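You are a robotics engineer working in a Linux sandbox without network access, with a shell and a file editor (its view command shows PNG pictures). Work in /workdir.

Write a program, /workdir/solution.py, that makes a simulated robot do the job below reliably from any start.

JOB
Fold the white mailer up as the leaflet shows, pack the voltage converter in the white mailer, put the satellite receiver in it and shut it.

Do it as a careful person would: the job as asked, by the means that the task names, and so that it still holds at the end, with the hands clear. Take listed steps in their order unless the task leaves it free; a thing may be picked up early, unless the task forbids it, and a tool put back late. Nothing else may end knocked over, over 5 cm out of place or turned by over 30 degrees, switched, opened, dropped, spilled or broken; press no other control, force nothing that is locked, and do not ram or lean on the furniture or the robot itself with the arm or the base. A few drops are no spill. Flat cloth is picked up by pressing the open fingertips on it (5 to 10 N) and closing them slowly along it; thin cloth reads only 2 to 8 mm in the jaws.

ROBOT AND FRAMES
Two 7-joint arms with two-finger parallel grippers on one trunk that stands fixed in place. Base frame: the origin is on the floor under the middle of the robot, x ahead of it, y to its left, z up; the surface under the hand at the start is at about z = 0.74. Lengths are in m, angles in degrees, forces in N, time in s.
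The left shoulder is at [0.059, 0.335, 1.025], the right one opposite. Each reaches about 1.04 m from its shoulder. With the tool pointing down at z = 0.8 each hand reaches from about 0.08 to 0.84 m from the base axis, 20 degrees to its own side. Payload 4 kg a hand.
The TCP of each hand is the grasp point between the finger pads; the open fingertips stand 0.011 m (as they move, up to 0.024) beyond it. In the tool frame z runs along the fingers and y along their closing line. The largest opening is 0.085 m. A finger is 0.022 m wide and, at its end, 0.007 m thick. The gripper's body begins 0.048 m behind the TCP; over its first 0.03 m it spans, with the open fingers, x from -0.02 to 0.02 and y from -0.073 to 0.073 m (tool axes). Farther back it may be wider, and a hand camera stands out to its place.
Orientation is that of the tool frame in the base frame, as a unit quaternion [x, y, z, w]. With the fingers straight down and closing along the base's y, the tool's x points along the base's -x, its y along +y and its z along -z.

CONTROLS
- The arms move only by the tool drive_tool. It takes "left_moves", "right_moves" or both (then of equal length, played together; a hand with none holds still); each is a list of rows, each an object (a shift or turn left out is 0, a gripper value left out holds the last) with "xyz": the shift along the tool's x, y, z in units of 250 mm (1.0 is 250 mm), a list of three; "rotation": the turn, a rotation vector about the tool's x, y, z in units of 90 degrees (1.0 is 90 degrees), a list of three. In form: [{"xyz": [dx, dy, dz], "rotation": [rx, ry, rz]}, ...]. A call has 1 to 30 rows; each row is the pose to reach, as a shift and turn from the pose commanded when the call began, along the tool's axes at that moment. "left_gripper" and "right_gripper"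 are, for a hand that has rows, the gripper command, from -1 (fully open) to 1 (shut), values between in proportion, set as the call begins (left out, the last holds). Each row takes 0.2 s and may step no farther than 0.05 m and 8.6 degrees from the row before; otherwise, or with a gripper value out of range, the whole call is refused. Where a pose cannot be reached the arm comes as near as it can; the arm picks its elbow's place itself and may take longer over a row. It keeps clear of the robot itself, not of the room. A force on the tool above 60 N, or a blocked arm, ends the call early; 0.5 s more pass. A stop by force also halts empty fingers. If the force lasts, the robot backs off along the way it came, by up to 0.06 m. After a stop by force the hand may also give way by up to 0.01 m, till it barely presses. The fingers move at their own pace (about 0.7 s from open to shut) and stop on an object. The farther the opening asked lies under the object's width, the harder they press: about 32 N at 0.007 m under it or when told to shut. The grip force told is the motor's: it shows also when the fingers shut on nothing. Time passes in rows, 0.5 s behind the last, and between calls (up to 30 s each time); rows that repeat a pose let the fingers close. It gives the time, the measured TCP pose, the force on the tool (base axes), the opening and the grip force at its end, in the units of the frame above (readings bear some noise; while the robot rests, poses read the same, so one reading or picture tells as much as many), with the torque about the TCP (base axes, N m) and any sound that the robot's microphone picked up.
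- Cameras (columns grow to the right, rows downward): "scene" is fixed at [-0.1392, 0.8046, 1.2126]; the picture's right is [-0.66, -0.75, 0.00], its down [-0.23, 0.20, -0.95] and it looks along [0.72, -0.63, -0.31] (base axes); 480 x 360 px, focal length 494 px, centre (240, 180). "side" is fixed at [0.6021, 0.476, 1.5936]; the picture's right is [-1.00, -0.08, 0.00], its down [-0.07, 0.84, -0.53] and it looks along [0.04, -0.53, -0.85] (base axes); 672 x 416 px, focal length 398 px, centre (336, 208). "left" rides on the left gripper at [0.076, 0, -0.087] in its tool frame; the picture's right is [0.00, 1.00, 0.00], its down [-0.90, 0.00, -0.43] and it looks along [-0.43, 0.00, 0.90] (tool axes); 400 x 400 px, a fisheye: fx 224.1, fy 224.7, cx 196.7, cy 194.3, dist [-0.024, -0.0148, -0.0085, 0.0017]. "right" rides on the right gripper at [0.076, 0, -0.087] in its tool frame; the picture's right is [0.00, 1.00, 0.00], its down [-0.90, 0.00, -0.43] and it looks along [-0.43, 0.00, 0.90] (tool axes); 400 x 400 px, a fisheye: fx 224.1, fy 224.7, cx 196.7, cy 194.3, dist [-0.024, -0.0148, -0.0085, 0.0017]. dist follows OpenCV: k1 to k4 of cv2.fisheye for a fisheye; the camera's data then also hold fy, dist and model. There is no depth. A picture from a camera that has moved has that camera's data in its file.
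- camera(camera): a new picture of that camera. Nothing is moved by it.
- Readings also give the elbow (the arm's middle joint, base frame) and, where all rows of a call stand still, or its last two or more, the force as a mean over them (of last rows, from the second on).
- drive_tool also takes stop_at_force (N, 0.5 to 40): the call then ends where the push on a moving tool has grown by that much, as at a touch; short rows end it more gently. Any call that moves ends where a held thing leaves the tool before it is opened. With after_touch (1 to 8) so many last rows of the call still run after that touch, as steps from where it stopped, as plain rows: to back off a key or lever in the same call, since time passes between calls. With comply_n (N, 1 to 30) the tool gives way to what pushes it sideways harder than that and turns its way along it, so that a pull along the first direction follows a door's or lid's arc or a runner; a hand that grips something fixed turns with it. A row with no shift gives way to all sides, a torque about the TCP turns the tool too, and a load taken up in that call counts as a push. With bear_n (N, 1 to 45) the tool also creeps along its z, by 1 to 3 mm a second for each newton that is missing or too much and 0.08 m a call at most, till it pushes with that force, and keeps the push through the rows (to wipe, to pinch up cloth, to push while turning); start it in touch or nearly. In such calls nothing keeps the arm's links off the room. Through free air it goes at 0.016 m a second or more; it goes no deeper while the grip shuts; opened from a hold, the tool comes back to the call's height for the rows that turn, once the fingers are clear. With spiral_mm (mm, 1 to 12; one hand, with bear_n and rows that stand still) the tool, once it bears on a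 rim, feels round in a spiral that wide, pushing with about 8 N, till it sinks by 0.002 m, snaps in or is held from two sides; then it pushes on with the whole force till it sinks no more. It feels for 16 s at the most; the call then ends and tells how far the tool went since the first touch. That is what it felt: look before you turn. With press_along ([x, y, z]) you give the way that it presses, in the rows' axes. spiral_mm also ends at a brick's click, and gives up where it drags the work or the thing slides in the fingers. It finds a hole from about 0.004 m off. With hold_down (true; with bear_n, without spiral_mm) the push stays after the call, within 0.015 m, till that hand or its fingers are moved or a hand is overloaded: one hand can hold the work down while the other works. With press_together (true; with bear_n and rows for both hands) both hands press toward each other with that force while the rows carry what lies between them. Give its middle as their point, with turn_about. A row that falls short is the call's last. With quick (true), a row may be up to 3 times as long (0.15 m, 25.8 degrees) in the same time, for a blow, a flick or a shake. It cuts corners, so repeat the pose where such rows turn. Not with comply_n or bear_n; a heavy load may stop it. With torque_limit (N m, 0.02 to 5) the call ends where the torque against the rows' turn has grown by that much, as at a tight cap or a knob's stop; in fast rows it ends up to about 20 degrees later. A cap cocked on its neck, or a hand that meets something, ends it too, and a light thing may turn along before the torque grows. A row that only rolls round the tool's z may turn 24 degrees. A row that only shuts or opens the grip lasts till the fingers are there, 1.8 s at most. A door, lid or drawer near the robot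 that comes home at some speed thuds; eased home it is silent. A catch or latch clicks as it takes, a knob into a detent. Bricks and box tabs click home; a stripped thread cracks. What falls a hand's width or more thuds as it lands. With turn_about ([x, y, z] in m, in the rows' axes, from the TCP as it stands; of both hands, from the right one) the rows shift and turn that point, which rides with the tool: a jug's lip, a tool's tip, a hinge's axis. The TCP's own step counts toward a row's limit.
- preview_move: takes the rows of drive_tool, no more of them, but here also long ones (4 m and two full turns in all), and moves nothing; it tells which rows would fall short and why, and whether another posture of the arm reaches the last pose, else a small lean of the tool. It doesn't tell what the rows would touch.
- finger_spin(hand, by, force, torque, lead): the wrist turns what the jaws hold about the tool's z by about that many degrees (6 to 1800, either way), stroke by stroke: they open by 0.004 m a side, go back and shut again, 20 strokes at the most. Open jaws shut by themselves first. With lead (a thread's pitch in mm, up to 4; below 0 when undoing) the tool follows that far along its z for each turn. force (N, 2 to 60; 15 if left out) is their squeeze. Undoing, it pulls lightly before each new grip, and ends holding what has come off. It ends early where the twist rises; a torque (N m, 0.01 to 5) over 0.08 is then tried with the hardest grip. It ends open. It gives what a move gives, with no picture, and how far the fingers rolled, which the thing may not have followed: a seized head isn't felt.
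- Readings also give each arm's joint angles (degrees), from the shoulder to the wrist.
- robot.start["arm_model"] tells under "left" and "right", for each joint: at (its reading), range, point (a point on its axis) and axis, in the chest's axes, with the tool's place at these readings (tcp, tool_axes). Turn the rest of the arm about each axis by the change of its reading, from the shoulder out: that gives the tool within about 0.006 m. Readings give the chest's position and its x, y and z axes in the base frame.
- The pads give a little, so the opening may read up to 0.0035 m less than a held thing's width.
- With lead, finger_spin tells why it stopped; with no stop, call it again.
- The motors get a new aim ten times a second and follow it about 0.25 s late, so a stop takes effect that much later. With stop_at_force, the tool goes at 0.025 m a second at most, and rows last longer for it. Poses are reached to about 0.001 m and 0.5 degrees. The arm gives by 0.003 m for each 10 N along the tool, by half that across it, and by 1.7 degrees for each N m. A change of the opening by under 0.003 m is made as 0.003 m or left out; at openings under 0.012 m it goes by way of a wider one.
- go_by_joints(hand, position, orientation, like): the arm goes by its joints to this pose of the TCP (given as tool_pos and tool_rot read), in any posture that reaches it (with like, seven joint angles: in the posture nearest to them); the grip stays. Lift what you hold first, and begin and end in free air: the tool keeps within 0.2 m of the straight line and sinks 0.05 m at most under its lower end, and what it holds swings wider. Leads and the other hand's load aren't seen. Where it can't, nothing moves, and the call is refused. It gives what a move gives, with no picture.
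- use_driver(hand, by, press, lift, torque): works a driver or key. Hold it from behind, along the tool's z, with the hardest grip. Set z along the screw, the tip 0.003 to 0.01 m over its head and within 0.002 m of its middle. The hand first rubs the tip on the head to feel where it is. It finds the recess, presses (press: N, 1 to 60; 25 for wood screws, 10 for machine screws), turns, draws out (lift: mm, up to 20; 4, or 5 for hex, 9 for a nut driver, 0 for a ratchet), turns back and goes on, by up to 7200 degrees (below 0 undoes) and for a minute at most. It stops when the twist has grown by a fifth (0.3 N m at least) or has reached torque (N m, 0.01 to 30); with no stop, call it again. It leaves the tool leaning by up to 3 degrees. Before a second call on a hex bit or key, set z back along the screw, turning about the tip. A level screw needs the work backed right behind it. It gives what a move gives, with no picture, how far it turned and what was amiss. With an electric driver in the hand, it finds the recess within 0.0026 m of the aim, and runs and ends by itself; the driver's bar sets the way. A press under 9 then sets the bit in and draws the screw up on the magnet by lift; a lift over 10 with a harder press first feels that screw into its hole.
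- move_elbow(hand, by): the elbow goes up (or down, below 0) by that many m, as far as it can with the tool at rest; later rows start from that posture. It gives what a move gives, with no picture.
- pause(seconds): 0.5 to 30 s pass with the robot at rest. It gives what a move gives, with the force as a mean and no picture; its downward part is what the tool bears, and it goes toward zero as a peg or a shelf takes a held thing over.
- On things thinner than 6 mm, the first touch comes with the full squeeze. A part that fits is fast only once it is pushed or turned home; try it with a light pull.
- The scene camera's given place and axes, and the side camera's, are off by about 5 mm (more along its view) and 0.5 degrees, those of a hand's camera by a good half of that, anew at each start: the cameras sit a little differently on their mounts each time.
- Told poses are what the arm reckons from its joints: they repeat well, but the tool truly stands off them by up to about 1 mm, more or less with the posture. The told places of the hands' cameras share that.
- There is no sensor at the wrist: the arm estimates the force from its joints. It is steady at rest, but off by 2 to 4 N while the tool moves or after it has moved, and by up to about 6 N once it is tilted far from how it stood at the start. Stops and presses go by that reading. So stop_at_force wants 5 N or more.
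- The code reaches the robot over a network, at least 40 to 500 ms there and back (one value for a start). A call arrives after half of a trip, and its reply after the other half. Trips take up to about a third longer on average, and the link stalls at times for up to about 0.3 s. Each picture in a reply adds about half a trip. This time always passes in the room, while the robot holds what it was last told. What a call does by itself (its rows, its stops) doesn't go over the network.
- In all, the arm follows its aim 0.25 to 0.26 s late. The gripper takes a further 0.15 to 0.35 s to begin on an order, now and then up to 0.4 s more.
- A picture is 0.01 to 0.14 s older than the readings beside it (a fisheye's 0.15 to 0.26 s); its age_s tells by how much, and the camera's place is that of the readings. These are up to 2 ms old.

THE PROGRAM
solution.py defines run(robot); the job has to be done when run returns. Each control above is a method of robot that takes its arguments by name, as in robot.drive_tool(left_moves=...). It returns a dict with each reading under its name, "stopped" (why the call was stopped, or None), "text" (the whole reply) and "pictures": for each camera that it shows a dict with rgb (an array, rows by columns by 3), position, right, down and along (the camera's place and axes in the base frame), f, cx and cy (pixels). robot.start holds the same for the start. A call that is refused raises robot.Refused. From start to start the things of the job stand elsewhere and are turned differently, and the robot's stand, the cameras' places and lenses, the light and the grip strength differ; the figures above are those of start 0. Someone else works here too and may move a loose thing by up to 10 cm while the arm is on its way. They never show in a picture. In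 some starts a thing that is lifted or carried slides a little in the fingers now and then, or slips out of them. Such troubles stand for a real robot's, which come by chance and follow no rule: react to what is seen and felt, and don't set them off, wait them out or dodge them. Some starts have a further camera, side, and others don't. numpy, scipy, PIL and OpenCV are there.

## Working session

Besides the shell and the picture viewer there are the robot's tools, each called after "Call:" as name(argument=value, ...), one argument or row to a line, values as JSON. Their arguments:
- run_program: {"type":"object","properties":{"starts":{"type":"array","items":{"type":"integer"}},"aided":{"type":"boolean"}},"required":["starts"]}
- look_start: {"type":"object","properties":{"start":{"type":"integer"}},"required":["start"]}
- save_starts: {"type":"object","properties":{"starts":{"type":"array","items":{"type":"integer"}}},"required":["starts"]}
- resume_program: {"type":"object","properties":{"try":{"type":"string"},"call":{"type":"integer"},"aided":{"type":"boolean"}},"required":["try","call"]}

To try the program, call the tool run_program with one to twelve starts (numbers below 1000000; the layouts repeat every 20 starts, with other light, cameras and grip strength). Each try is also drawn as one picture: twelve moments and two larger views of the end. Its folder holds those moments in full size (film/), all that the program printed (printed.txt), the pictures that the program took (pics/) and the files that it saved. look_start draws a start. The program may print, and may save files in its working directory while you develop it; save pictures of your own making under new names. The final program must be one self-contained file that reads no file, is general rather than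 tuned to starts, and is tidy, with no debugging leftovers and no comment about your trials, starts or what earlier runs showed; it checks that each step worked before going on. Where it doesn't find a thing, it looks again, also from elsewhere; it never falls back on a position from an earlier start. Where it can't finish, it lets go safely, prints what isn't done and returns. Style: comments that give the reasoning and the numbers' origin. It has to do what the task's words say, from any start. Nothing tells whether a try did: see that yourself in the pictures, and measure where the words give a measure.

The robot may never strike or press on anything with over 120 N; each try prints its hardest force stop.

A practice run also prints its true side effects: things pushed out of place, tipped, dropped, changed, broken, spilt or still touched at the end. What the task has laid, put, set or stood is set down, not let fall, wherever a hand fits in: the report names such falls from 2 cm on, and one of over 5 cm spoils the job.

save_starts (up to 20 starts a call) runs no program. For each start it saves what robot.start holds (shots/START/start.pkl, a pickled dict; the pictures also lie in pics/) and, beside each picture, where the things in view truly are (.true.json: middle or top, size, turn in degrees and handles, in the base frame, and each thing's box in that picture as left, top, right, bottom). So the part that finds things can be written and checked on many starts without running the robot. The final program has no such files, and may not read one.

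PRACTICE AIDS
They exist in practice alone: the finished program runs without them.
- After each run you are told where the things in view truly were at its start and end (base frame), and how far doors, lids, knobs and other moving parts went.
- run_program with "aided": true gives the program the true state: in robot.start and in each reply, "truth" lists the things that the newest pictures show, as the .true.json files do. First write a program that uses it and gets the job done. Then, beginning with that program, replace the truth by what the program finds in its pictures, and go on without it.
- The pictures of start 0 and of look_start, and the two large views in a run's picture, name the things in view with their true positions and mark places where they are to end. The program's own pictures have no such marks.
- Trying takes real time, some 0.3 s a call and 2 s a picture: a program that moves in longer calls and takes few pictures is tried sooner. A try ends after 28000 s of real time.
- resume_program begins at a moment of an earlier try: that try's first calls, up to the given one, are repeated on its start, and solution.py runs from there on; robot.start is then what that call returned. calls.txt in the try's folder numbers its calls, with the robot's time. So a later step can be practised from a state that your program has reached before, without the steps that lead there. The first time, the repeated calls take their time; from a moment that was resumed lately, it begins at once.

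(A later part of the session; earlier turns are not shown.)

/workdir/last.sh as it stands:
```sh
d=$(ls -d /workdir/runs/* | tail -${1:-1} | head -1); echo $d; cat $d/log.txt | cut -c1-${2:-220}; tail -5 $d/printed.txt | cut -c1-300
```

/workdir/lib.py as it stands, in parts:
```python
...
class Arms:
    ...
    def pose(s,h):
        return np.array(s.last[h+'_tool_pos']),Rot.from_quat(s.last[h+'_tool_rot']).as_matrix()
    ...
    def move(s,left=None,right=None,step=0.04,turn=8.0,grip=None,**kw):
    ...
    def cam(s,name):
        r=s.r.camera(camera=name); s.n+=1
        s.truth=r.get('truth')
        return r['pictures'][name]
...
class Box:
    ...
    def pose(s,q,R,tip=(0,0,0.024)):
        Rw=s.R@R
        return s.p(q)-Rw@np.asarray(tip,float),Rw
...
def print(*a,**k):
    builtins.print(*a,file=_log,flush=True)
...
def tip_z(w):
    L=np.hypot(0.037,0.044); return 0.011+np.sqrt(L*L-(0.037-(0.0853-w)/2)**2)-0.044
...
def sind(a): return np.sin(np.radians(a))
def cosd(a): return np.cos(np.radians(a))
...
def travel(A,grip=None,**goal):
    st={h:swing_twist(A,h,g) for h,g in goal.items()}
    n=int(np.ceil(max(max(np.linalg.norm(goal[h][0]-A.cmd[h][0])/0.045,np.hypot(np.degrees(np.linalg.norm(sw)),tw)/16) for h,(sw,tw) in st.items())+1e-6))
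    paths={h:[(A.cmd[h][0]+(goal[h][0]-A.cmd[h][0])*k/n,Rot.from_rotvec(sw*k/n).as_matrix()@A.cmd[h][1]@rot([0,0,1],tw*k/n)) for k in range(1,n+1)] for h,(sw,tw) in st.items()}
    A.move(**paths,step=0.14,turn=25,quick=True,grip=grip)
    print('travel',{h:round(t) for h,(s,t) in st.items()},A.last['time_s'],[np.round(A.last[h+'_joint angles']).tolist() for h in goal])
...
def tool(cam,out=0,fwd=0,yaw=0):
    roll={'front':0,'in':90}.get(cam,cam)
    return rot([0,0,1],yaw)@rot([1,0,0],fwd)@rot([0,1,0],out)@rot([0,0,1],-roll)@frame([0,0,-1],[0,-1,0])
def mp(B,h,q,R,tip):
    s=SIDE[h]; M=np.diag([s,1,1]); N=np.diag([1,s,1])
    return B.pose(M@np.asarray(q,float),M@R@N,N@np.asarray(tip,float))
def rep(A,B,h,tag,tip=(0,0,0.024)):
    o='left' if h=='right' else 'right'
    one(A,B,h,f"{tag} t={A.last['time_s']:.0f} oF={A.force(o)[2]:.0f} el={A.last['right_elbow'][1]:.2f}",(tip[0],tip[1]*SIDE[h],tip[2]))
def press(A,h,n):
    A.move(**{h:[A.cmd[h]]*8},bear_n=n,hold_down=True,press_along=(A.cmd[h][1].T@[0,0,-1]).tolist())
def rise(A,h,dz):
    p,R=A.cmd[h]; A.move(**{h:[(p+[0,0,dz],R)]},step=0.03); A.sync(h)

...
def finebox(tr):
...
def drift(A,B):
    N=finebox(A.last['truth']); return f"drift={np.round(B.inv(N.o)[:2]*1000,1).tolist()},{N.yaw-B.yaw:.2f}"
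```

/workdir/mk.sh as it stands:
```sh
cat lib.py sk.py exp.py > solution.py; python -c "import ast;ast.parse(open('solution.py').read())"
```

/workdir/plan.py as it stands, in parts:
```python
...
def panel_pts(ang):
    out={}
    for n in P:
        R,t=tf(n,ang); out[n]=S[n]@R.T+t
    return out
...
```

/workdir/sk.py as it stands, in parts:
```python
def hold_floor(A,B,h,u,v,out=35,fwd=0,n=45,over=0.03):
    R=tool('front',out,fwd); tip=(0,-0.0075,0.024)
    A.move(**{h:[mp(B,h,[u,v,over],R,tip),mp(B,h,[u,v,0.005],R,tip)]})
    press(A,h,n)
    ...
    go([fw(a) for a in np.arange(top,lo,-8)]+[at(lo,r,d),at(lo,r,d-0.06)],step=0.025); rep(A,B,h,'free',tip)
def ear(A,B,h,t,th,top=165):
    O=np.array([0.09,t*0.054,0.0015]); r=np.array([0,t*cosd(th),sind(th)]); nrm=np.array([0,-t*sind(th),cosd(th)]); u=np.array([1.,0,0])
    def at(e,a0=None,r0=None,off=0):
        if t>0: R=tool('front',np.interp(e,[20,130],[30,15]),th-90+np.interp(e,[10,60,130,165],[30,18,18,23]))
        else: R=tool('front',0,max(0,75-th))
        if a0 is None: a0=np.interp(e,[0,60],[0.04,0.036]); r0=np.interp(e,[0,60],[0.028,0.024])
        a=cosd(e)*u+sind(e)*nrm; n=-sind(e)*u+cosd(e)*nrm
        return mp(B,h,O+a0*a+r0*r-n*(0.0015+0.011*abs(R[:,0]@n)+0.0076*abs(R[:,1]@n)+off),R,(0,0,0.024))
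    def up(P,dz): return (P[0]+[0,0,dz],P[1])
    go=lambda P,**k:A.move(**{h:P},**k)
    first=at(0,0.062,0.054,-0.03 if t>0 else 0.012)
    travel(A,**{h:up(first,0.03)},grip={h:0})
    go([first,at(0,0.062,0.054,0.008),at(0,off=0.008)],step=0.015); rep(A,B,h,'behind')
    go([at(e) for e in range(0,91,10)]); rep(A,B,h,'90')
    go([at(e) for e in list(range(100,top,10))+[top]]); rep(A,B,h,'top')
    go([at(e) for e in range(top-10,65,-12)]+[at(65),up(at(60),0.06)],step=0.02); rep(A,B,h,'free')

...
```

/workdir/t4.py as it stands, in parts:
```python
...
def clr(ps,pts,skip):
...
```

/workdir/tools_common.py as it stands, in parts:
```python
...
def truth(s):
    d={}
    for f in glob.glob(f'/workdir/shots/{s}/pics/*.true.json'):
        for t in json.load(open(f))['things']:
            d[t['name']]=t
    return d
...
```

```bash
cd /workdir && ./last.sh 1 200; ls runs/030_start4 runs/030_start4/film runs/030_start4/pics; cat runs/030_start4/calls.txt | head -80
```

```text
/workdir/runs/030_start4
travel {'right': 97, 'left': 7} 2.8 [[81.0, 36.0, 28.0, 103.0, -20.0, 44.0, 39.0], [-34.0, 47.0, -54.0, 120.0, 4.0, 26.0, 175.0]]
[4] push lag=6.7 d=-7.0 t=10 oF=47 el=-0.04 tip=[30.3, -114.2, -0.2] F=[-0.6, -11.8, 0.8] M[0.368, 0.089, 0.741] -97.0 tilt0
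[5] rise lag=6.7 t=15 oF=44 el=-0.06 tip=[31.1, -105.4, 28.9] F=[1.5, -10.4, 0.2] M[0.369, 0.088, 0.741] -97.0 tilt0 FW=28.5
[7] fold t=22 oF=44 el=-0.06 tip=[29.6, -17.6, 36.7] F=[0.6, -3.0, 4.6] M[0.369, 0.088, 0.741] -97.0 tilt0 FW=134.8 LFE=-0.8 RFE=-0.8
[8] free t=25 oF=44 el=-0.09 tip=[29.9, -93.9, 90.1] F=[0.2, -1.3, -1.8] M[0.369, 0.088, 0.741] -97.0 tilt0 FW=68.6 RFE=-1.0 LFE=-1.0
[13] push lag=5.1 d=-4.5 t=34 oF=44 el=-0.09 tip=[108.4, 205.0, 0.8] F=[0.1, 7.9, 0.9] M[0.369, 0.088, 0.741] -97.0 tilt0 FW=68.6 LFE=-1.0 RFE=-1.0
[15] rise lag=2.7 t=44 oF=44 el=-0.11 tip=[108.7, 165.6, 99.8] F=[0.6, 4.4, 2.1] M[0.369, 0.088, 0.741] -97.0 tilt0 RLW=6.4 FW=68.6 LFE=-1.0 L=13.2 BW=32.0 RFE=-1.0
[18] fold 100 t=52 oF=45 el=-0.16 tip=[114.7, 30.3, 134.4] F=[-1.4, 1.4, 0.9] M[0.369, 0.088, 0.741] -97.0 tilt0 FW=68.6 RLW=6.1 BW=95.5 LFE=-1.0 L=8.2 RFE=-1.0
[19] free t=55 oF=44 el=-0.14 tip=[113.5, 172.4, 138.1] F=[-0.6, -1.7, -0.1] M[0.369, 0.088, 0.741] -97.0 tilt0 FW=68.6 RLW=1.4 LFE=-1.0 BW=41.5 L=0.9 RFE=-1.0
[24] fold 146 t=67 oF=43 el=-0.14 tip=[114.0, -57.8, 76.0] F=[0.7, 2.4, 3.0] M[0.369, 0.088, 0.742] -97.0 tilt0 RLW=9.1 RFE=-1.0 LBE=-2.7 LFE=-1.0 L=13.8 FW=68.6
[25] free t=71 oF=43 el=-0.15 tip=[114.4, 126.9, 177.7] F=[-0.4, -0.8, 2.1] M[0.369, 0.088, 0.742] -97.0 tilt0 RLW=1.5 LFE=-1.0 LBE=-1.1 L=1.2 RBE=-1.1 BW=67.1 FW=68.6
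drift=[0.3, 0.8],0.33
travel {'right': -92} 72.8 [[-16.0, 36.0, -48.0, 128.0, 20.0, 6.0, 135.0]]
[27] behind t=75 oF=44 el=-0.36 tip=[130.2, 84.5, 18.3] F=[0.8, -1.8, 2.9] M[0.369, 0.088, 0.742] -97.0 tilt0 RBE=4.7 RLW=1.5 LFE=-1.0 LBE=-1.1 BW=66.3 RFE=-1.0
[28] 90 t=78 oF=43 el=-0.32 tip=[101.7, 32.3, 39.0] F=[8.3, -0.8, 4.4] M[0.369, 0.088, 0.747] -97.0 tilt3 RBE=82.6 LOW=2.5 RLW=2.0 LFE=-1.0 RFE=-1.0 LBE=-1.1 BW=78.4
[29] top t=80 oF=45 el=-0.24 tip=[58.3, 44.3, 32.2] F=[1.5, -1.4, 1.7] M[0.373, 0.089, 0.745] -96.0 tilt2 RBE=153.5 LOW=2.3 BW=56.7 RLW=95.6 LFE=-1.0 L=1.8 RFE=-1.0
[30] free t=83 oF=45 el=-0.38 tip=[119.7, 41.8, 93.0] F=[-0.9, -1.0, 1.0] M[0.373, 0.089, 0.742] -96.0 tilt0 RLW=47.2 RBE=77.8 LFE=-1.0 RFE=-1.0 L=1.1
travel {'right': -3} 84.5 [[47.0, 24.0, -18.0, 126.0, 28.0, 31.0, 85.0]]
[32] behind t=87 oF=45 el=-0.16 tip=[129.7, -82.9, 20.6] F=[1.0, -1.5, 0.6] M[0.373, 0.089, 0.742] -96.0 tilt0 RFE=-1.0 LFE=-1.0 FW=68.5 RBE=77.8
[33] 90 t=90 oF=45 el=-0.17 tip=[99.8, -29.7, 37.5] F=[2.3, -2.9, 1.7] M[0.373, 0.089, 0.745] -96.0 tilt2 RFE=99.3 LOW=2.2 RBE=77.8 LFE=-1.0 FW=83.2 RLW=47.2
[34] top t=92 oF=45 el=-0.14 tip=[58.5, -41.5, 32.5] F=[0.4, -0.3, 0.7] M[0.373, 0.089, 0.742] -96.0 tilt0 RFE=163.9 FW=58.6 LFE=-1.0 RBE=77.8 BW=60.6
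[35] free t=95 oF=45 el=-0.22 tip=[119.8, -40.7, 93.0] F=[-2.5, -0.1, -2.0] M[0.373, 0.089, 0.742] -96.0 tilt0 RFE=83.8 LFE=-1.0 RBE=77.8 RLW=47.2 FW=57.5
drift=[-0.7, 4.5],1.37
travel {'right': 90} 96.8 [[47.0, 32.0, -2.0, 104.0, 1.0, 44.0, 34.0]]
[37] touch t=98 oF=45 el=-0.16 tip=[90.5, 0.7, 62.2] F=[1.9, -1.4, 9.5] M[0.373, 0.089, 0.742] -96.0 tilt0 RFE=84.9 RBE=77.9 LFE=-1.0 RLW=47.2 FW=60.1
[38] w=0.0592 t=100 oF=45 el=-0.16 tip=[90.5, 0.1, 60.4] F=[-0.6, -0.5, 5.8] M[0.373, 0.089, 0.742] -96.0 tilt0 RFE=84.5 RBE=77.6 RLW=47.2 LFE=-1.0 FW=69.4 BW=68.0
[39] w=0.046 t=102 oF=45 el=-0.16 tip=[90.6, 1.2, 57.6] F=[-0.0, -0.5, 5.3] M[0.373, 0.089, 0.742] -96.0 tilt0 RFE=84.3 RBE=77.5 RLW=47.2 LFE=-1.0 FW=76.5 BW=72.0
[40] w=0.0304 t=103 oF=45 el=-0.16 tip=[91.0, 0.9, 53.7] F=[0.5, -1.0, 4.5] M[0.373, 0.089, 0.742] -96.0 tilt0 RFE=83.2 RBE=77.6 LFE=-1.0 RLW=47.1 FW=84.6
[41] w=0.0173 t=105 oF=45 el=-0.16 tip=[90.6, 0.7, 47.2] F=[0.3, -0.9, 6.1] M[0.373, 0.089, 0.742] -96.0 tilt0 RFE=83.2 RBE=77.6 LFE=-1.0 RLW=47.1 FW=92.6
[42] held t=107 oF=45 el=-0.15 tip=[88.7, 2.4, 31.9] F=[1.8, -0.9, 29.1] M[0.373, 0.089, 0.741] -96.0 tilt0 RFE=83.4 RBE=77.6 LFE=-1.0 RLW=47.1 FW=92.6
drift=[-0.7, 4.5],1.37
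runs/030_start4:
calls.txt
film
film.png
log.txt
pics
printed.txt
solution.py

runs/030_start4/film:
00_0s.png
01_15s.png
02_22s.png
03_34s.png
04_41s.png
05_55s.png
06_62s.png
07_73s.png
08_80s.png
09_95s.png
10_102s.png
11_107s.png

runs/030_start4/pics:
000_left.json
000_left.png
000_right.json
000_right.png
000_scene.json
000_scene.png
000_side.json
000_side.png
058_scene.json
058_scene.png
1 2.8 s drive_tool
2 4.2 s drive_tool
3 6.5 s drive_tool
4 9.9 s drive_tool
5 14.7 s drive_tool
6 16.3 s drive_tool
7 21.8 s drive_tool
8 24.6 s drive_tool
9 25.4 s drive_tool
10 26.8 s drive_tool
11 29.1 s drive_tool
12 31.0 s drive_tool
13 34.5 s drive_tool
14 41.1 s drive_tool
15 43.5 s drive_tool
16 45.6 s drive_tool
17 46.9 s drive_tool
18 51.5 s drive_tool
19 55.3 s drive_tool
20 56.2 s drive_tool
21 58.0 s drive_tool
22 60.2 s drive_tool
23 61.7 s drive_tool
24 66.9 s drive_tool
25 70.6 s drive_tool
26 72.8 s drive_tool
27 75.0 s drive_tool
28 77.7 s drive_tool
29 79.9 s drive_tool
30 82.9 s drive_tool
31 84.5 s drive_tool
32 87.1 s drive_tool
33 89.7 s drive_tool
34 92.0 s drive_tool
35 95.0 s drive_tool
36 96.8 s drive_tool
37 98.3 s drive_tool
38 99.8 s drive_tool
39 101.6 s drive_tool
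40 103.2 s drive_tool
41 104.7 s drive_tool
42 106.9 s drive_tool
43 107.1 s camera
```

View /workdir/start0/pics/000_side.png

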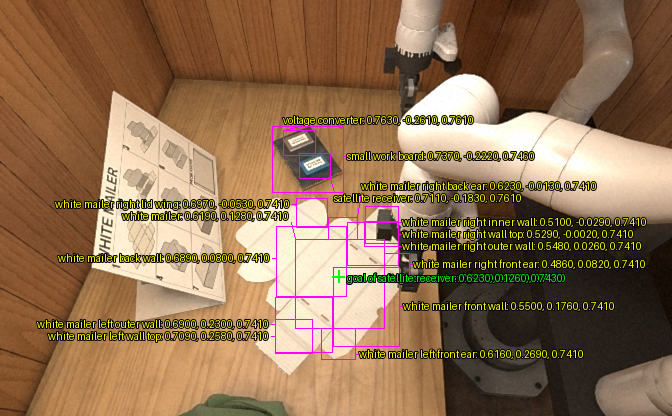

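View /workdir/runs/030_start4/film.png

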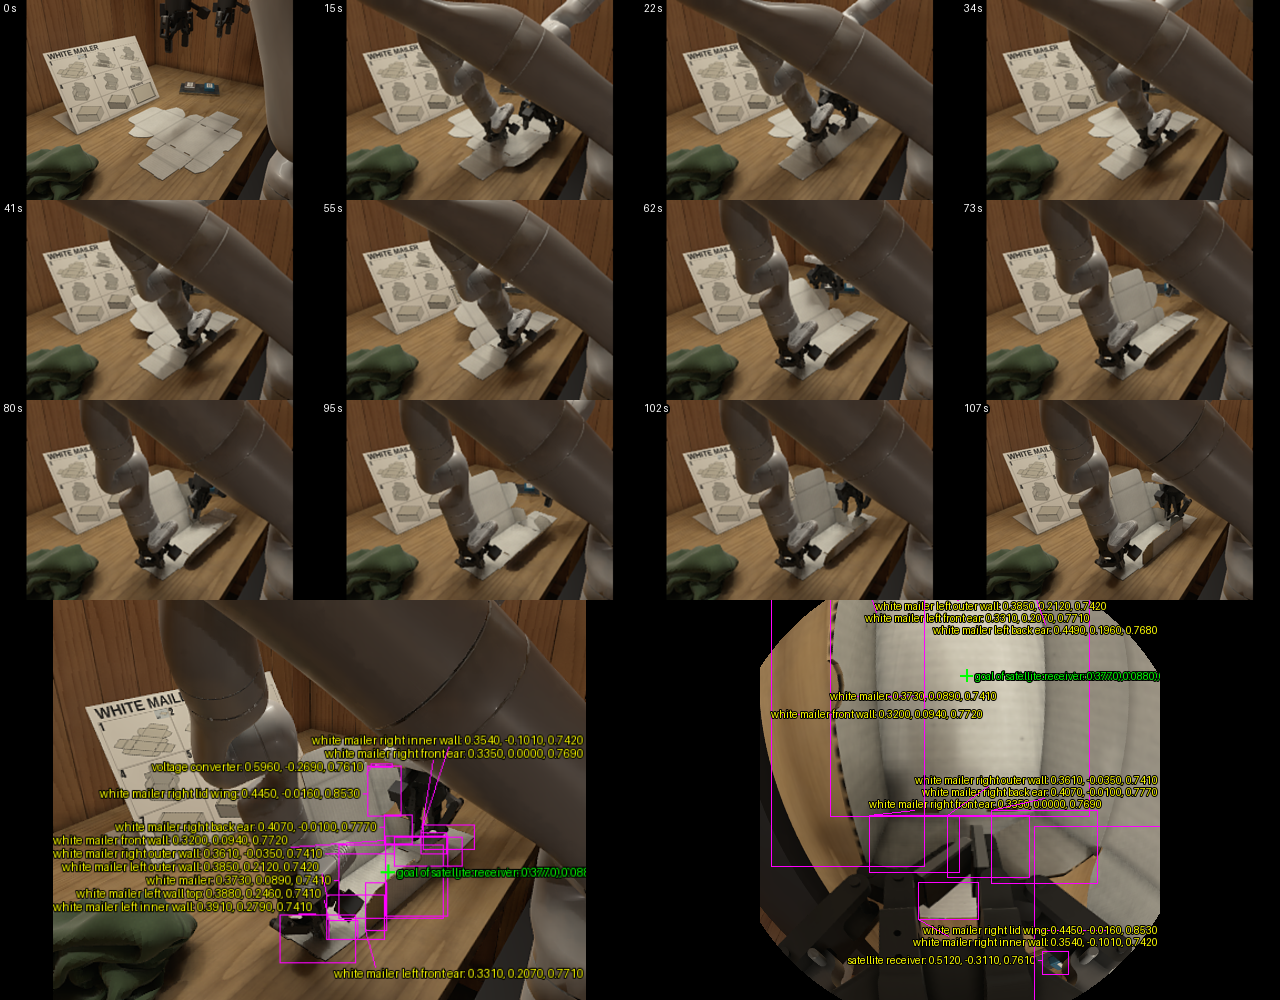

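```bash
cd /workdir && cat t5.py; cat ikm.py; python - <<'E'
from tools_common import *
t=truth(4)
for k,v in t.items(): print(k,{a:b for a,b in v.items() if a not in('name','box')})
E
```

```text
from t4 import *
th=66
steps=((-1,0,66,66),(0,25,66,72),(30,45,70,78),(60,65,74,80),(90,90,72,76),(130,130,60,60),(170,170,56,57))
PT=[{k:v for k,v in panel_pts({'B':ta,'F':66,'L':3,'rB':ee}).items() if k[0]!='l'} for e,ee,tn,ta in steps]
for out in (25,35):
  for f in (6,12,18):
    row=[]
    for (e,ee,tn,ta),pts in zip(steps,PT):
        o=np.interp(e,[30,130],[out,15]); a0=np.interp(e,[0,60],[0.041,0.038]); r0=np.interp(e,[0,60],[0.028,0.022])
        ff=np.interp(e,[90,150],[f,4])
        R=tool(o,ff)
        if e<0:
            p,R=ear(1,tn,0,R,0.062,0.054); p=p-0.008*np.array([0,-sind(tn),cosd(tn)]); d,w=clr((p,R),pts,'')
        else: d,w=clr(ear(1,tn,e,R,a0,r0),pts,'rB')
        row.append(f'{d*1000:5.1f} {w:11s}')
    print(out,f'{f:3d}',*row)
# holder between folded right ears, against the left hand folding its ears
for u,out in ((0.04,10),(0.035,15),(0.03,12)):
    R=tool(out,0); Hh=pose([u,0,0.003],R,(0,-0.0075,0.024))
    print(u,out,[clear_panels(Hh,0,{'B':a,'F':a,'rB':85,'rF':85},0.01) for a in (57,80)])
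    M=np.diag([-1,1,1.]); 
    for t,e,R in ((1,170,tool(15,4)),(-1,170,tool(0,9)),(-1,170,tool(12,9))):
        p,R=ear(t,56,e,R,0.038,0.022); print('   ',t,clear_hands(Hh,0,(M@p,M@R@np.diag([1,-1,1.])),0),end='')
    print()
import numpy as np, builtins
src=open('lib.py').read().replace("_log=open('log.txt','w')","_log=None")
exec(src); print=builtins.print
class Sim:
    def __init__(s,h,q,gain=0.0,pw=3,W=None):
        s.h=h; s.a=Arm(MODEL,h); s.q=np.array(q,float); s.gain=gain; s.pw=pw; s.W=np.ones(7) if W is None else np.array(W,float)
    def step(s,p,R):
        a=s.a; mid=a.rng.mean(1); half=(a.rng[:,1]-a.rng[:,0])/2
        for k in range(3):
            p0,R0,pts,axs=a.fk(s.q)
            e=np.r_[p-p0,0.3*Rot.from_matrix(R@R0.T).as_rotvec()]
            J=np.r_[np.cross(axs,p0-pts).T,0.3*axs.T]
            Ji=(s.W[:,None]*J.T)@np.linalg.inv(J@(s.W[:,None]*J.T)+1e-6*np.eye(6))
            g=-s.gain*((s.q-mid)/half)**s.pw*(k==0)
            s.q=s.q+np.degrees(Ji@e+(np.eye(7)-Ji@J)@g)
    def go(s,pose):
        p0,R0,_,_=s.a.fk(s.q)
        class A: cmd={s.h:(p0,R0)}
        sw,tw=swing_twist(A,s.h,pose)
        n=int(np.ceil(max(np.linalg.norm(pose[0]-p0)/0.02,np.hypot(np.degrees(np.linalg.norm(sw)),tw)/5)+1e-6))
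        for k in range(1,n+1): s.step(p0+(pose[0]-p0)*k/n,Rot.from_rotvec(sw*k/n).as_matrix()@R0@rot([0,0,1],tw*k/n))
        return s.q
    def elbow(s): return s.a.fk(s.q)[2][3]
if __name__=='__main__':
    P=(([0.06,0.03,0.0],tool('front',35)),([0.13,0.07,0.02],tool('front',45)),([0.05,0.03,0.02],tool('front',45,18)),([0.13,-0.07,0.02],tool('front',15)),([0.18,0,0.0],tool('front',3)),([0.09,0,0.06],tool('front',30)),([0.09,0,0.0],tool('front',0)))
    D={('right',0.37):[[-35,23,-58,93,20,75,154],[-8,49,-49,119,22,9,134],[-19,54,-56,119,26,11,140],[-3,46,-39,135,23,-27,146],[13,26,-34,128,10,20,128],[16,31,-25,117,19,34,127],[-10,34,-51,121,4,19,144],[30,38,-24,104,21,43,115]],
       ('left',0.37):[[-17,13,-8,91,2,76,158],[-37,49,-53,126,7,18,170],[-57,65,-67,115,21,36,170],[-46,54,-55,139,43,-8,153],[-39,29,-62,139,29,24,135],[-26,32,-48,128,38,34,131],[-50,43,-72,127,23,30,148],[-3,33,-41,122,36,38,116]],
       ('right',0.5):[[-24,13,-18,91,4,76,155],[-8,56,-45,95,6,27,157],[-18,60,-53,94,11,30,161],[-15,57,-51,112,33,-2,146],[2,37,-38,108,17,33,135],[7,43,-30,95,24,47,134],[-11,46,-50,98,11,35,148],[22,48,-26,82,22,55,127]],
       ('left',0.5):[[-45,18,-47,90,13,78,146],[-34,60,-59,100,23,36,158],[-47,75,-74,89,30,52,163],[-47,73,-74,115,62,22,138],[-39,51,-72,117,49,47,123],[-30,53,-63,104,53,58,127],[-42,61,-78,103,41,50,137],[-15,53,-60,99,53,61,116]]}
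    for (h,x),Q in D.items():
        B=Box(x,0.08,-90); B.o[2]+=0.06
        for i,(q,R) in enumerate(P):
            S=Sim(h,Q[i]); r=S.go(mp(B,h,q,R,(0,0,0.024)))
            print(h,x,np.round(r-Q[i+1]).astype(int).tolist(),np.round(Sim(h,Q[i+1]).elbow(),3))
white mailer {'centre': [0.368, 0.089, 0.741], 'size': [0.186, 0.108, 0.003], 'yaw': -97.0, 'tilt': 0, 'foot_top_z': [0.74, 0.743]}
voltage converter {'centre': [0.596, -0.269, 0.761], 'size': [0.074, 0.052, 0.018], 'yaw': 116.0, 'tilt': 0, 'foot_top_z': [0.752, 0.77]}
white mailer inside {'top': [0.372, 0.088, 0.743], 'size': [0.142, 0.081], 'yaw': -97.0}
satellite receiver {'centre': [0.512, -0.311, 0.761], 'size': [0.07, 0.048, 0.018], 'yaw': 116.0, 'tilt': 0, 'foot_top_z': [0.752, 0.77]}
small work board {'centre': [0.554, -0.29, 0.746], 'size': [0.12, 0.19, 0.012], 'yaw': 116.0, 'tilt': 0, 'foot_top_z': [0.74, 0.752]}
white mailer back wall {'centre': [0.452, 0.078, 0.741], 'moves': 'turns', 'axis': [-0.12, -0.99, 0.0], 'pivot': [0.422, 0.082, 0.741], 'now': -0.0, 'shut_open': [90.0, 0.0]}
white mailer lid {'centre': [0.534, 0.068, 0.741], 'moves': 'turns', 'axis': [-0.12, -0.99, 0.0], 'pivot': [0.482, 0.075, 0.741], 'now': -0.0, 'shut_open': [90.0, 0.0]}
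white mailer left back ear {'centre': [0.464, 0.192, 0.741], 'handles': [[0.463, 0.21, 0.741]], 'moves': 'turns', 'axis': [0.99, -0.12, 0.0], 'pivot': [0.464, 0.168, 0.741], 'now': 0.0, 'shut_open': [90.0, 0.0]}
white mailer right back ear {'centre': [0.437, -0.034, 0.741], 'handles': [[0.431, -0.052, 0.741]], 'moves': 'turns', 'axis': [-0.99, 0.12, 0.0], 'pivot': [0.442, -0.011, 0.741], 'now': 0.0, 'shut_open': [90.0, 0.0]}
white mailer left lid wing {'centre': [0.547, 0.172, 0.741], 'handles': [[0.561, 0.192, 0.741]], 'moves': 'turns', 'axis': [0.99, -0.12, 0.0], 'pivot': [0.543, 0.15, 0.741], 'now': 0.0, 'shut_open': [90.0, 0.0]}
white mailer right lid wing {'centre': [0.522, -0.035, 0.741], 'handles': [[0.53, -0.058, 0.741]], 'moves': 'turns', 'axis': [-0.99, 0.12, 0.0], 'pivot': [0.523, -0.013, 0.741], 'now': 0.0, 'shut_open': [90.0, 0.0]}
white mailer left outer wall {'centre': [0.383, 0.212, 0.741], 'moves': 'turns', 'axis': [0.99, -0.12, 0.0], 'pivot': [0.379, 0.181, 0.741], 'now': -0.0, 'shut_open': [90.0, 0.0]}
white mailer right outer wall {'centre': [0.353, -0.034, 0.741], 'moves': 'turns', 'axis': [-0.99, 0.12, 0.0], 'pivot': [0.357, -0.004, 0.741], 'now': -0.0, 'shut_open': [90.0, 0.0]}
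white mailer tuck flap {'centre': [0.613, 0.059, 0.741], 'handles': [[0.632, 0.056, 0.741]], 'moves': 'turns', 'axis': [-0.12, -0.99, 0.0], 'pivot': [0.586, 0.062, 0.741], 'now': -0.0, 'shut_open': [90.0, 0.0]}
white mailer front wall {'centre': [0.285, 0.099, 0.741], 'moves': 'turns', 'axis': [0.12, 0.99, 0.0], 'pivot': [0.315, 0.095, 0.741], 'now': 0.0, 'shut_open': [90.0, 0.0]}
white mailer left wall top {'centre': [0.387, 0.246, 0.741], 'moves': 'turns', 'axis': [0.99, -0.12, 0.0], 'pivot': [0.387, 0.242, 0.741], 'now': 0.0, 'shut_open': [90.0, 0.0]}
```

```bash
cd /workdir && python t5.py
```

```text
25   6   4.7 rW:coup+     -4.6 rW:base      -0.5 rW:base      14.8 rW:base      15.5 rB:spring+   22.6 rB:spring+    4.7 B:pad-     
25  12   7.6 rW:fol+       1.4 rW:base       9.8 rW:base      19.4 rB:spring+   17.9 rB:spring+   23.4 rB:spring+    4.7 B:pad-     
25  18   9.0 rW:fol+       5.8 rB:spring+   14.5 rB:spring+   18.4 rB:spring+   19.7 rB:fol+      24.2 rB:spring+    4.7 B:pad-     
35   6  13.3 rB:pad+       0.8 rW:coup+     11.3 rW:coup+     15.6 rW:base      16.8 rW:mount     22.6 rB:spring+    4.7 B:pad-     
35  12  12.6 rB:pad+       7.7 rW:coup+     15.8 rW:fol+      20.9 rO:pad-      19.2 rB:spring+   23.4 rB:spring+    4.7 B:pad-     
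35  18  12.0 rB:pad+       8.5 rB:spring+   16.8 rO:pad-      19.9 rO:pad-      21.0 rB:fol+      24.2 rB:spring+    4.7 B:pad-     
0.04 10 ['floor:pad-=-0.1', 'floor:pad-=-0.1 rF:coup-=8.4 rB:coup-=8.4']
    1 27(coup+,coup-)    -1 22(base,coup-)    -1 34(base,coup-)
0.035 15 ['floor:pad-=-0.2', 'floor:pad-=-0.2 rF:coup-=5.1 rB:coup-=5.1']
    1 27(coup+,coup-)    -1 24(base,coup-)    -1 37(base,coup-)
0.03 12 ['floor:pad-=0.1', 'floor:pad-=0.1']
    1 22(base,coup-)    -1 17(base,base)    -1 30(base,coup-)
```

```bash
cd /workdir && python - <<'E'
s=open('sk.py').read()
i=s.index('def ear(')
s=s[:i]+'''def ear(A,B,h,t,top=170):
    O=np.array([0.09,t*0.054,0.0015]); u=np.array([1.,0,0])
    def at(e,a0=None,r0=None,off=0):
        th=np.interp(e,[0,30,60,90,130,170],[66,70,74,72,60,56])
        r=np.array([0,t*cosd(th),sind(th)]); nrm=np.array([0,-t*sind(th),cosd(th)])
        if t>0: R=tool('front',np.interp(e,[30,130],[30,15]),np.interp(e,[90,150],[18,4]))
        else: R=tool('front',np.interp(e,[90,150],[0,10]),9)
        if a0 is None: a0=np.interp(e,[0,60],[0.041,0.038]); r0=np.interp(e,[0,60],[0.028,0.022])
        a=cosd(e)*u+sind(e)*nrm; n=-sind(e)*u+cosd(e)*nrm
        return mp(B,h,O+a0*a+r0*r-n*(0.0015+0.011*abs(R[:,0]@n)+0.0076*abs(R[:,1]@n)+off),R,(0,0,0.024))
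    def up(P,dz): return (P[0]+[0,0,dz],P[1])
    go=lambda P,**k:A.move(**{h:P},**k)
    first=at(0,0.064,0.054,-0.03 if t>0 else 0.012)
    travel(A,**{h:up(first,0.03)},grip={h:0})
    go([first,at(0,0.064,0.054,0.008),at(0,off=0.008)],step=0.015); rep(A,B,h,'behind')
    go([at(e) for e in range(0,91,10)]); rep(A,B,h,'90')
    go([at(e) for e in list(range(100,top,10))+[top]]); rep(A,B,h,'top')
    go([at(e) for e in range(top-10,65,-12)]+[at(65),up(at(60),0.06)],step=0.02); rep(A,B,h,'free')

def right_up(A,B,h,n=40):
    u=0.092
    go=lambda P,**k:A.move(**{h:P},**k)
    w=0.08
    def T(z,w,f=0,v=0,u=u): return mp(B,h,[u,v,z],tool('in',fwd=f),(0,0,tip_z(w)))
    travel(A,**{h:T(0.09,w)},grip={h:w})
    go([T(0.07,w),T(0.062,w),T(0.058,w)],step=0.01); rep(A,B,h,'touch',(0,0,tip_z(w)))
    for w,z in ((0.065,0.056),(0.05,0.053),(0.035,0.048),(0.02,0.042)):
        go([T(z,w)]*2,grip={h:w}); rep(A,B,h,f'w={A.last[h+"_grip_width"]}',(0,0,tip_z(w)))
    go([T(z,w,u=u-0.015)],step=0.005); rep(A,B,h,'shift',(0,0,tip_z(w)))
    press(A,h,n); rep(A,B,h,'held',(0,0,tip_z(w)))
'''
open('sk.py','w').write(s)
E
cat > exp.py <<'E'
def run(robot):
    A=Arms(robot); B=finebox(robot.start['truth'])
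    rise(A,'left',0.09)
    travel(A,left=mp(B,'left',[0.03,0.0,0.08],tool('front',35),(0,0,0.024)))
    hold_floor(A,B,'left',0.02,0.0)
    ear(A,B,'right',1); ear(A,B,'right',-1)
    print(drift(A,B))
    rise(A,'left',0.02)
    travel(A,left=mp(B,'left',[0.1,-0.02,0.11],tool('front',25),(0,0,0.024)),right=mp(B,'right',[0.04,0,0.09],tool('front',10),(0,0,0.024)))
    hold_floor(A,B,'right',0.04,0.0,out=10)
    ear(A,B,'left',1); ear(A,B,'left',-1)
    print(drift(A,B))
    rise(A,'right',0.09)
    travel(A,right=mp(B,'right',[0.2,0,0.1],tool('front',0),(0,0,0.024)))
    right_up(A,B,'left')
    print(drift(A,B))
    A.cam('scene'); A.cam('left'); A.cam('right')
E
./mk.sh
```

```text
(no output)
```

Call:
resume_program(
  try="030_start4",
  call=25,
  aided=true,
)

```text
start 4: the program ran to its end; ended at 123 s after 24 calls; force stops 0; side effects: pm box is still touched; picture: runs/031_start4/film.png
truly, at the start (base frame, m): white mailer middle [0.368, 0.089, 0.741], turned -97.0 degrees; voltage converter middle [0.596, -0.269, 0.761], turned 116.0 degrees; white mailer inside top [0.372, 0.088, 0.743], turned -97.0 degrees; satellite receiver middle [0.512, -0.311, 0.761], turned 116.0 degrees; small work board middle [0.554, -0.29, 0.746], turned 116.0 degrees; white mailer back wall middle [0.452, 0.078, 0.741], turned to -0.0 degrees (shut 90.0, open 0.0); white mailer lid middle [0.534, 0.068, 0.741], turned to -0.0 degrees (shut 90.0, open 0.0); white mailer left back ear middle [0.464, 0.192, 0.741], turned to 0.0 degrees (shut 90.0, open 0.0); white mailer right back ear middle [0.437, -0.034, 0.741], turned to 0.0 degrees (shut 90.0, open 0.0); white mailer left lid wing middle [0.547, 0.172, 0.741], turned to 0.0 degrees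 (shut 90.0, open 0.0); white mailer right lid wing middle [0.522, -0.035, 0.741], turned to 0.0 degrees (shut 90.0, open 0.0); white mailer left outer wall middle [0.383, 0.212, 0.741], turned to -0.0 degrees (shut 90.0, open 0.0); white mailer right outer wall middle [0.353, -0.034, 0.741], turned to -0.0 degrees (shut 90.0, open 0.0); white mailer tuck flap middle [0.613, 0.059, 0.741], turned to -0.0 degrees (shut 90.0, open 0.0); white mailer front wall middle [0.285, 0.099, 0.741], turned to 0.0 degrees (shut 90.0, open 0.0); white mailer left wall top middle [0.387, 0.246, 0.741], turned to 0.0 degrees (shut 90.0, open 0.0)
truly, at the end (base frame, m): white mailer middle [0.371, 0.088, 0.741], turned -98.0 degrees; voltage converter middle [0.596, -0.269, 0.761], turned 116.0 degrees; white mailer inside top [0.375, 0.087, 0.743], turned -98.0 degrees; satellite receiver middle [0.512, -0.311, 0.761], turned 116.0 degrees; white mailer right front ear middle [0.31, 0.005, 0.779], turned to 88.4 degrees (shut 90.0, open 0.0); white mailer right back ear middle [0.411, -0.01, 0.779], turned to 86.1 degrees (shut 90.0, open 0.0); white mailer front wall middle [0.301, 0.097, 0.767], turned to 57.9 degrees (shut 90.0, open 0.0); white mailer left front ear middle [0.317, 0.21, 0.766], turned to -1.0 degrees (shut 90.0, open 0.0); white mailer back wall middle [0.443, 0.078, 0.766], turned to 53.0 degrees (shut 90.0, open 0.0); white mailer right outer wall middle [0.354, -0.035, 0.742], turned to 0.0 degrees (shut 90.0, open 0.0); white mailer left wall top middle [0.392, 0.244, 0.742], turned to -0.5 degrees (shut 90.0, open 0.0); white mailer right wall top middle [0.35, -0.068, 0.742], turned to -0.0 degrees (shut 90.0, open 0.0); white mailer left outer wall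 middle [0.387, 0.211, 0.742], turned to 0.1 degrees (shut 90.0, open 0.0); white mailer left inner wall middle [0.396, 0.277, 0.742], turned to 0.4 degrees (shut 90.0, open 0.0); white mailer left back ear middle [0.435, 0.171, 0.779], turned to 87.0 degrees (shut 90.0, open 0.0); white mailer lid middle [0.492, 0.072, 0.832], turned to -0.6 degrees (shut 90.0, open 0.0)
truly, parts that move: white mailer back wall turns from 90 (shut) to 0 (open) degrees: -0 at the start, -0 to 95.5 on the way, 53 at the end; white mailer lid turns from 90 (shut) to 0 (open) degrees: -0 at the start, -0.6 to 13.8 on the way, -0.6 at the end; white mailer left back ear turns from 90 (shut) to 0 (open) degrees: 0 at the start, -3.9 to 163.5 on the way, 87 at the end; white mailer right back ear turns from 90 (shut) to 0 (open) degrees: 0 at the start, -1.1 to 168.7 on the way, 86.1 at the end; white mailer left lid wing turns from 90 (shut) to 0 (open) degrees: 0 at the start, 0 to 0 on the way, 0 at the end; white mailer right lid wing turns from 90 (shut) to 0 (open) degrees: 0 at the start, 0 to 9.1 on the way, 1.4 at the end; white mailer left outer wall turns from 90 (shut) to 0 (open) degrees: -0 at the start, -0 to 0.1 on the way, 0.1 at the end; white mailer right outer wall turns from 90 (shut) to 0 (open) degrees: -0 at the start, -0 to -0 on the way, 0 at the end
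```

```bash
cd /workdir && ./last.sh 1 200
```

```text
/workdir/runs/031_start4
travel {'left': 0} 73.2 [[-38.0, 52.0, -65.0, 125.0, 27.0, 24.0, 150.0]]
travel {'right': -96} 79.1 [[3.0, 28.0, -25.0, 138.0, 24.0, -15.0, 130.0]]
[6] behind t=82 oF=45 el=-0.27 tip=[131.0, 83.0, 17.8] F=[-0.2, -1.5, 2.0] M[0.369, 0.088, 0.741] -97.0 tilt0 RBE=7.4 BW=68.0 FW=68.6 RLW=1.5 LBE=-1.1 LFE=-1.0 L=1.0
[7] 90 t=84 oF=45 el=-0.18 tip=[98.1, 24.0, 33.6] F=[-0.8, -1.3, 1.3] M[0.369, 0.088, 0.741] -97.0 tilt0 RBE=92.3 BW=81.4 FW=68.6 RLW=1.5 RFE=-1.0 LBE=-1.1 LFE=-1.0 L=1.0
[8] top t=86 oF=45 el=-0.19 tip=[54.2, 51.7, 28.2] F=[0.6, -3.2, 1.5] M[0.369, 0.088, 0.741] -97.0 tilt0 RBE=168.7 BW=55.1 FW=68.6 RLW=1.5 L=1.0 LFE=-1.0 LBE=-1.1 RFE=-1.0
[9] free t=90 oF=45 el=-0.26 tip=[119.5, 34.4, 89.7] F=[-2.2, -1.7, 0.9] M[0.369, 0.088, 0.741] -97.0 tilt0 FW=68.6 BW=55.1 RBE=86.1 RLW=1.5 LFE=-1.0 LBE=-1.1 RFE=-1.0
travel {'right': 2} 91.3 [[79.0, 23.0, 20.0, 128.0, 2.0, 26.0, 112.0]]
[11] behind t=94 oF=45 el=-0.11 tip=[130.1, -84.6, 19.4] F=[0.4, -2.1, 0.4] M[0.369, 0.088, 0.741] -97.0 tilt0 RFE=-1.0 FW=68.6 BW=55.1 LFE=-1.0 LBE=-1.1 RBE=86.1 L=1.0
[12] 90 t=96 oF=45 el=-0.11 tip=[99.1, -24.8, 34.3] F=[2.4, -2.5, 1.4] M[0.369, 0.088, 0.741] -97.0 tilt0 RFE=100.9 FW=82.0 BW=55.1 RBE=86.1 LFE=-1.0 LBE=-1.1 L=1.0
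[13] top t=99 oF=45 el=-0.12 tip=[54.4, -52.1, 30.2] F=[1.2, -0.5, 2.7] M[0.369, 0.088, 0.741] -97.0 tilt0 RFE=171.9 FW=57.9 BW=55.1 LFE=-1.0 LBE=-1.1 RBE=86.1 L=1.0
[14] free t=102 oF=45 el=-0.17 tip=[120.5, -35.5, 90.2] F=[-0.2, -0.7, -0.1] M[0.369, 0.088, 0.741] -97.0 tilt0 FW=57.9 BW=55.1 RFE=88.4 LFE=-1.0 LBE=-1.1 RBE=86.1 L=1.0
drift=[0.3, 0.3],-0.07
travel {'left': 0, 'right': 1} 105.0 [[-48.0, 42.0, -71.0, 126.0, 26.0, 36.0, 150.0], [50.0, 32.0, 4.0, 104.0, -14.0, 37.0, 137.0]]
travel {'left': 8} 110.5 [[-59.0, 54.0, -70.0, 127.0, 46.0, 23.0, 156.0]]
[20] behind t=113 oF=45 el=-0.13 tip=[-143.2, 95.1, 25.8] F=[-16.6, 10.1, 14.6] M[0.369, 0.088, 0.741] -97.0 tilt0 LBE=-3.9 RFE=88.4 FW=57.9 RBE=86.1 BW=49.9 L=0.9
[21] 90 t=115 oF=44 el=-0.13 tip=[-99.0, 24.7, 34.6] F=[-0.8, 0.5, 0.7] M[0.371, 0.088, 0.741] -98.0 tilt0 LBE=89.5 RBE=86.1 BW=84.0 RFE=88.4 FW=57.9 LFE=-1.0 L=-0.6
[22] top t=118 oF=45 el=-0.13 tip=[-55.3, 53.8, 30.1] F=[1.1, -1.2, 1.6] M[0.371, 0.088, 0.741] -98.0 tilt0 LBE=163.5 BW=53.1 RFE=88.4 RBE=86.1 FW=57.9 L=-0.6 LFE=-1.0
[23] free t=121 oF=44 el=-0.13 tip=[-122.3, 35.2, 90.7] F=[1.8, -0.1, 0.2] M[0.371, 0.088, 0.741] -98.0 tilt0 RFE=88.4 RBE=86.1 FW=57.9 BW=53.0 LBE=87.0 LFE=-1.0
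[24] SHORT t=123.4  l:F=[0.8, -0.2, 0.4] e=[-96.8, 30.1, -12.2] r:F=[-8.4, -9.7, 44.4] e=[1.5, 0.2, 0.0] M[0.371, 0.088, 0.741] -98.0 tilt0 RFE=88.4 RBE=86.1 FW=57.9 LFE=-1.0 BW=53.0 LBE=87.0 L=-0.6
     > left hand out of reach, approached as far as the arm can: row 3 (row 3: joint 4 at its end (1 is at the shoulder); short by 0.031 m and 6.0 degrees)
[-33.0, 23.7, -57.7, 144.9, 61.9, 18.8, 108.5] [46.9, 41.8, -0.7, 107.0, -14.2, 23.5, 138.6]
```

```bash
cd /workdir && cat > t6.py <<'E'
from t4 import *
def ep(t,th,e,R,a0,r0,off=0):
    p,R=ear(t,th,e,R,a0,r0); nrm=np.array([0,-t*sind(th),cosd(th)])
    return p-off*nrm,R
print('back')
for ta in (52,56,67):
  pts={k:v for k,v in panel_pts({'B':ta,'F':ta,'L':0}).items() if k[0]!='l'}
  for th0 in (ta-2,ta+3):
    R=tool(30,18)
    row=[]
    for a0,r0,off in ((0.064,0.054,-0.03),(0.064,0.054,-0.01),(0.064,0.054,0.008),(0.052,0.041,0.008),(0.041,0.028,0.008),(0.072,0.054,-0.01),(0.072,0.04,0.008),(0.055,0.032,0.008)):
        d,w=clr(ep(1,th0,0,R,a0,r0,off),pts,''); row.append(f'{d*1000:5.1f} {w:10s}')
    print(ta,th0,*row)
print('front')
for f in (9,0,-5):
 for o in (0,-10):
  for ta in (56,68):
    pts={k:v for k,v in panel_pts({'B':ta,'F':ta,'L':0}).items() if k[0]!='l'}
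    R=tool(o,f); row=[]
    for v,z in ((-0.105,0.06),(-0.105,0.025),(-0.095,0.025),(-0.085,0.025),(-0.075,0.025)):
        d,w=clr(pose([0.128,v,z],R,(0,0,0.024)),pts,''); row.append(f'{d*1000:5.1f} {w:10s}')
    print(f,o,ta,*row)
E
python t6.py
```

```text
back
52 50  24.0 rB:pad+      9.8 rB:pad+     12.7 rB:pad+     -0.8 rB:back+    -6.0 rB:back+    16.5 rB:pad+     16.5 rB:back+     0.0 rB:back+  
52 55  26.1 rB:pad+     12.4 rB:pad+     10.5 rB:pad+     -0.1 rB:back+    -6.9 rB:back+    18.3 rB:pad+     16.5 rB:back+    -0.5 rB:back+  
56 54  23.6 rB:pad+     10.1 rB:pad+     13.0 rB:pad+      0.7 rB:back+    -6.7 rB:back+    16.7 rB:pad+     16.6 rB:back+     0.5 rB:back+  
56 59  25.6 rB:pad+     12.6 rB:pad+     10.7 rB:pad+      0.1 rB:pad+     -6.7 rB:back+    18.4 rB:pad+     16.6 rB:pad+     -0.4 rB:back+  
67 65  22.4 rB:pad+     10.9 rB:pad+     13.7 rB:pad+      3.2 rB:pad+     -4.8 rB:back+    17.2 rB:pad+     17.5 rB:back+     2.0 rB:back+  
67 70  23.9 rB:pad+     13.2 rB:pad+     11.7 rB:pad+      1.1 rB:pad+     -5.3 rB:pad+     18.9 rB:pad+     16.5 rB:pad+      0.6 rB:back+  
front
9 0 56  13.7 rF:pad+     10.7 rF:pad+      1.2 rF:pad+     -5.2 rF:back+    -5.0 rF:pad-   
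9 0 68  18.6 rF:pad+     18.5 rF:spring+  11.8 rF:spring+   2.1 rF:pad+     -5.0 rF:pad-   
9 -10 56  12.6 rF:pad+      9.8 rF:pad+      0.3 rF:pad+     -6.4 rF:back+    -5.7 rF:back+  
9 -10 68  18.1 rF:pad+     16.6 rF:spring+   9.2 rF:spring+   1.4 rF:pad+     -5.0 rF:back+  
0 0 56  12.3 rF:pad+      7.5 rF:pad+     -1.5 rF:pad+     -6.9 rF:back+    -5.0 rF:pad-   
0 0 68  18.1 rF:pad+     12.0 rF:spring+   7.7 rF:spring+  -1.6 rF:pad+     -6.8 rF:back+  
0 -10 56  11.4 rF:pad+      6.1 rF:pad+     -2.7 rF:pad+     -6.4 rF:back+    -5.2 rF:pad-   
0 -10 68  17.9 rF:pad+     10.2 rF:spring+   4.9 rF:spring+  -2.8 rF:pad+     -6.3 rF:back+  
-5 0 56  11.6 rF:pad+      5.5 rF:pad+     -3.0 rF:pad+     -6.9 rF:back+    -5.0 rF:pad-   
-5 0 68  17.9 rF:pad+      8.3 rF:spring+   5.3 rF:pad+     -3.5 rF:pad+     -6.9 rF:back+  
-5 -10 56  10.9 rF:pad+      3.9 rF:pad+     -4.1 rF:pad+     -6.1 rF:back+    -5.2 rF:pad-   
-5 -10 68  17.9 rF:pad+      6.6 rF:spring+   3.3 rF:spring+  -4.7 rF:pad+     -7.0 rF:back-  
```

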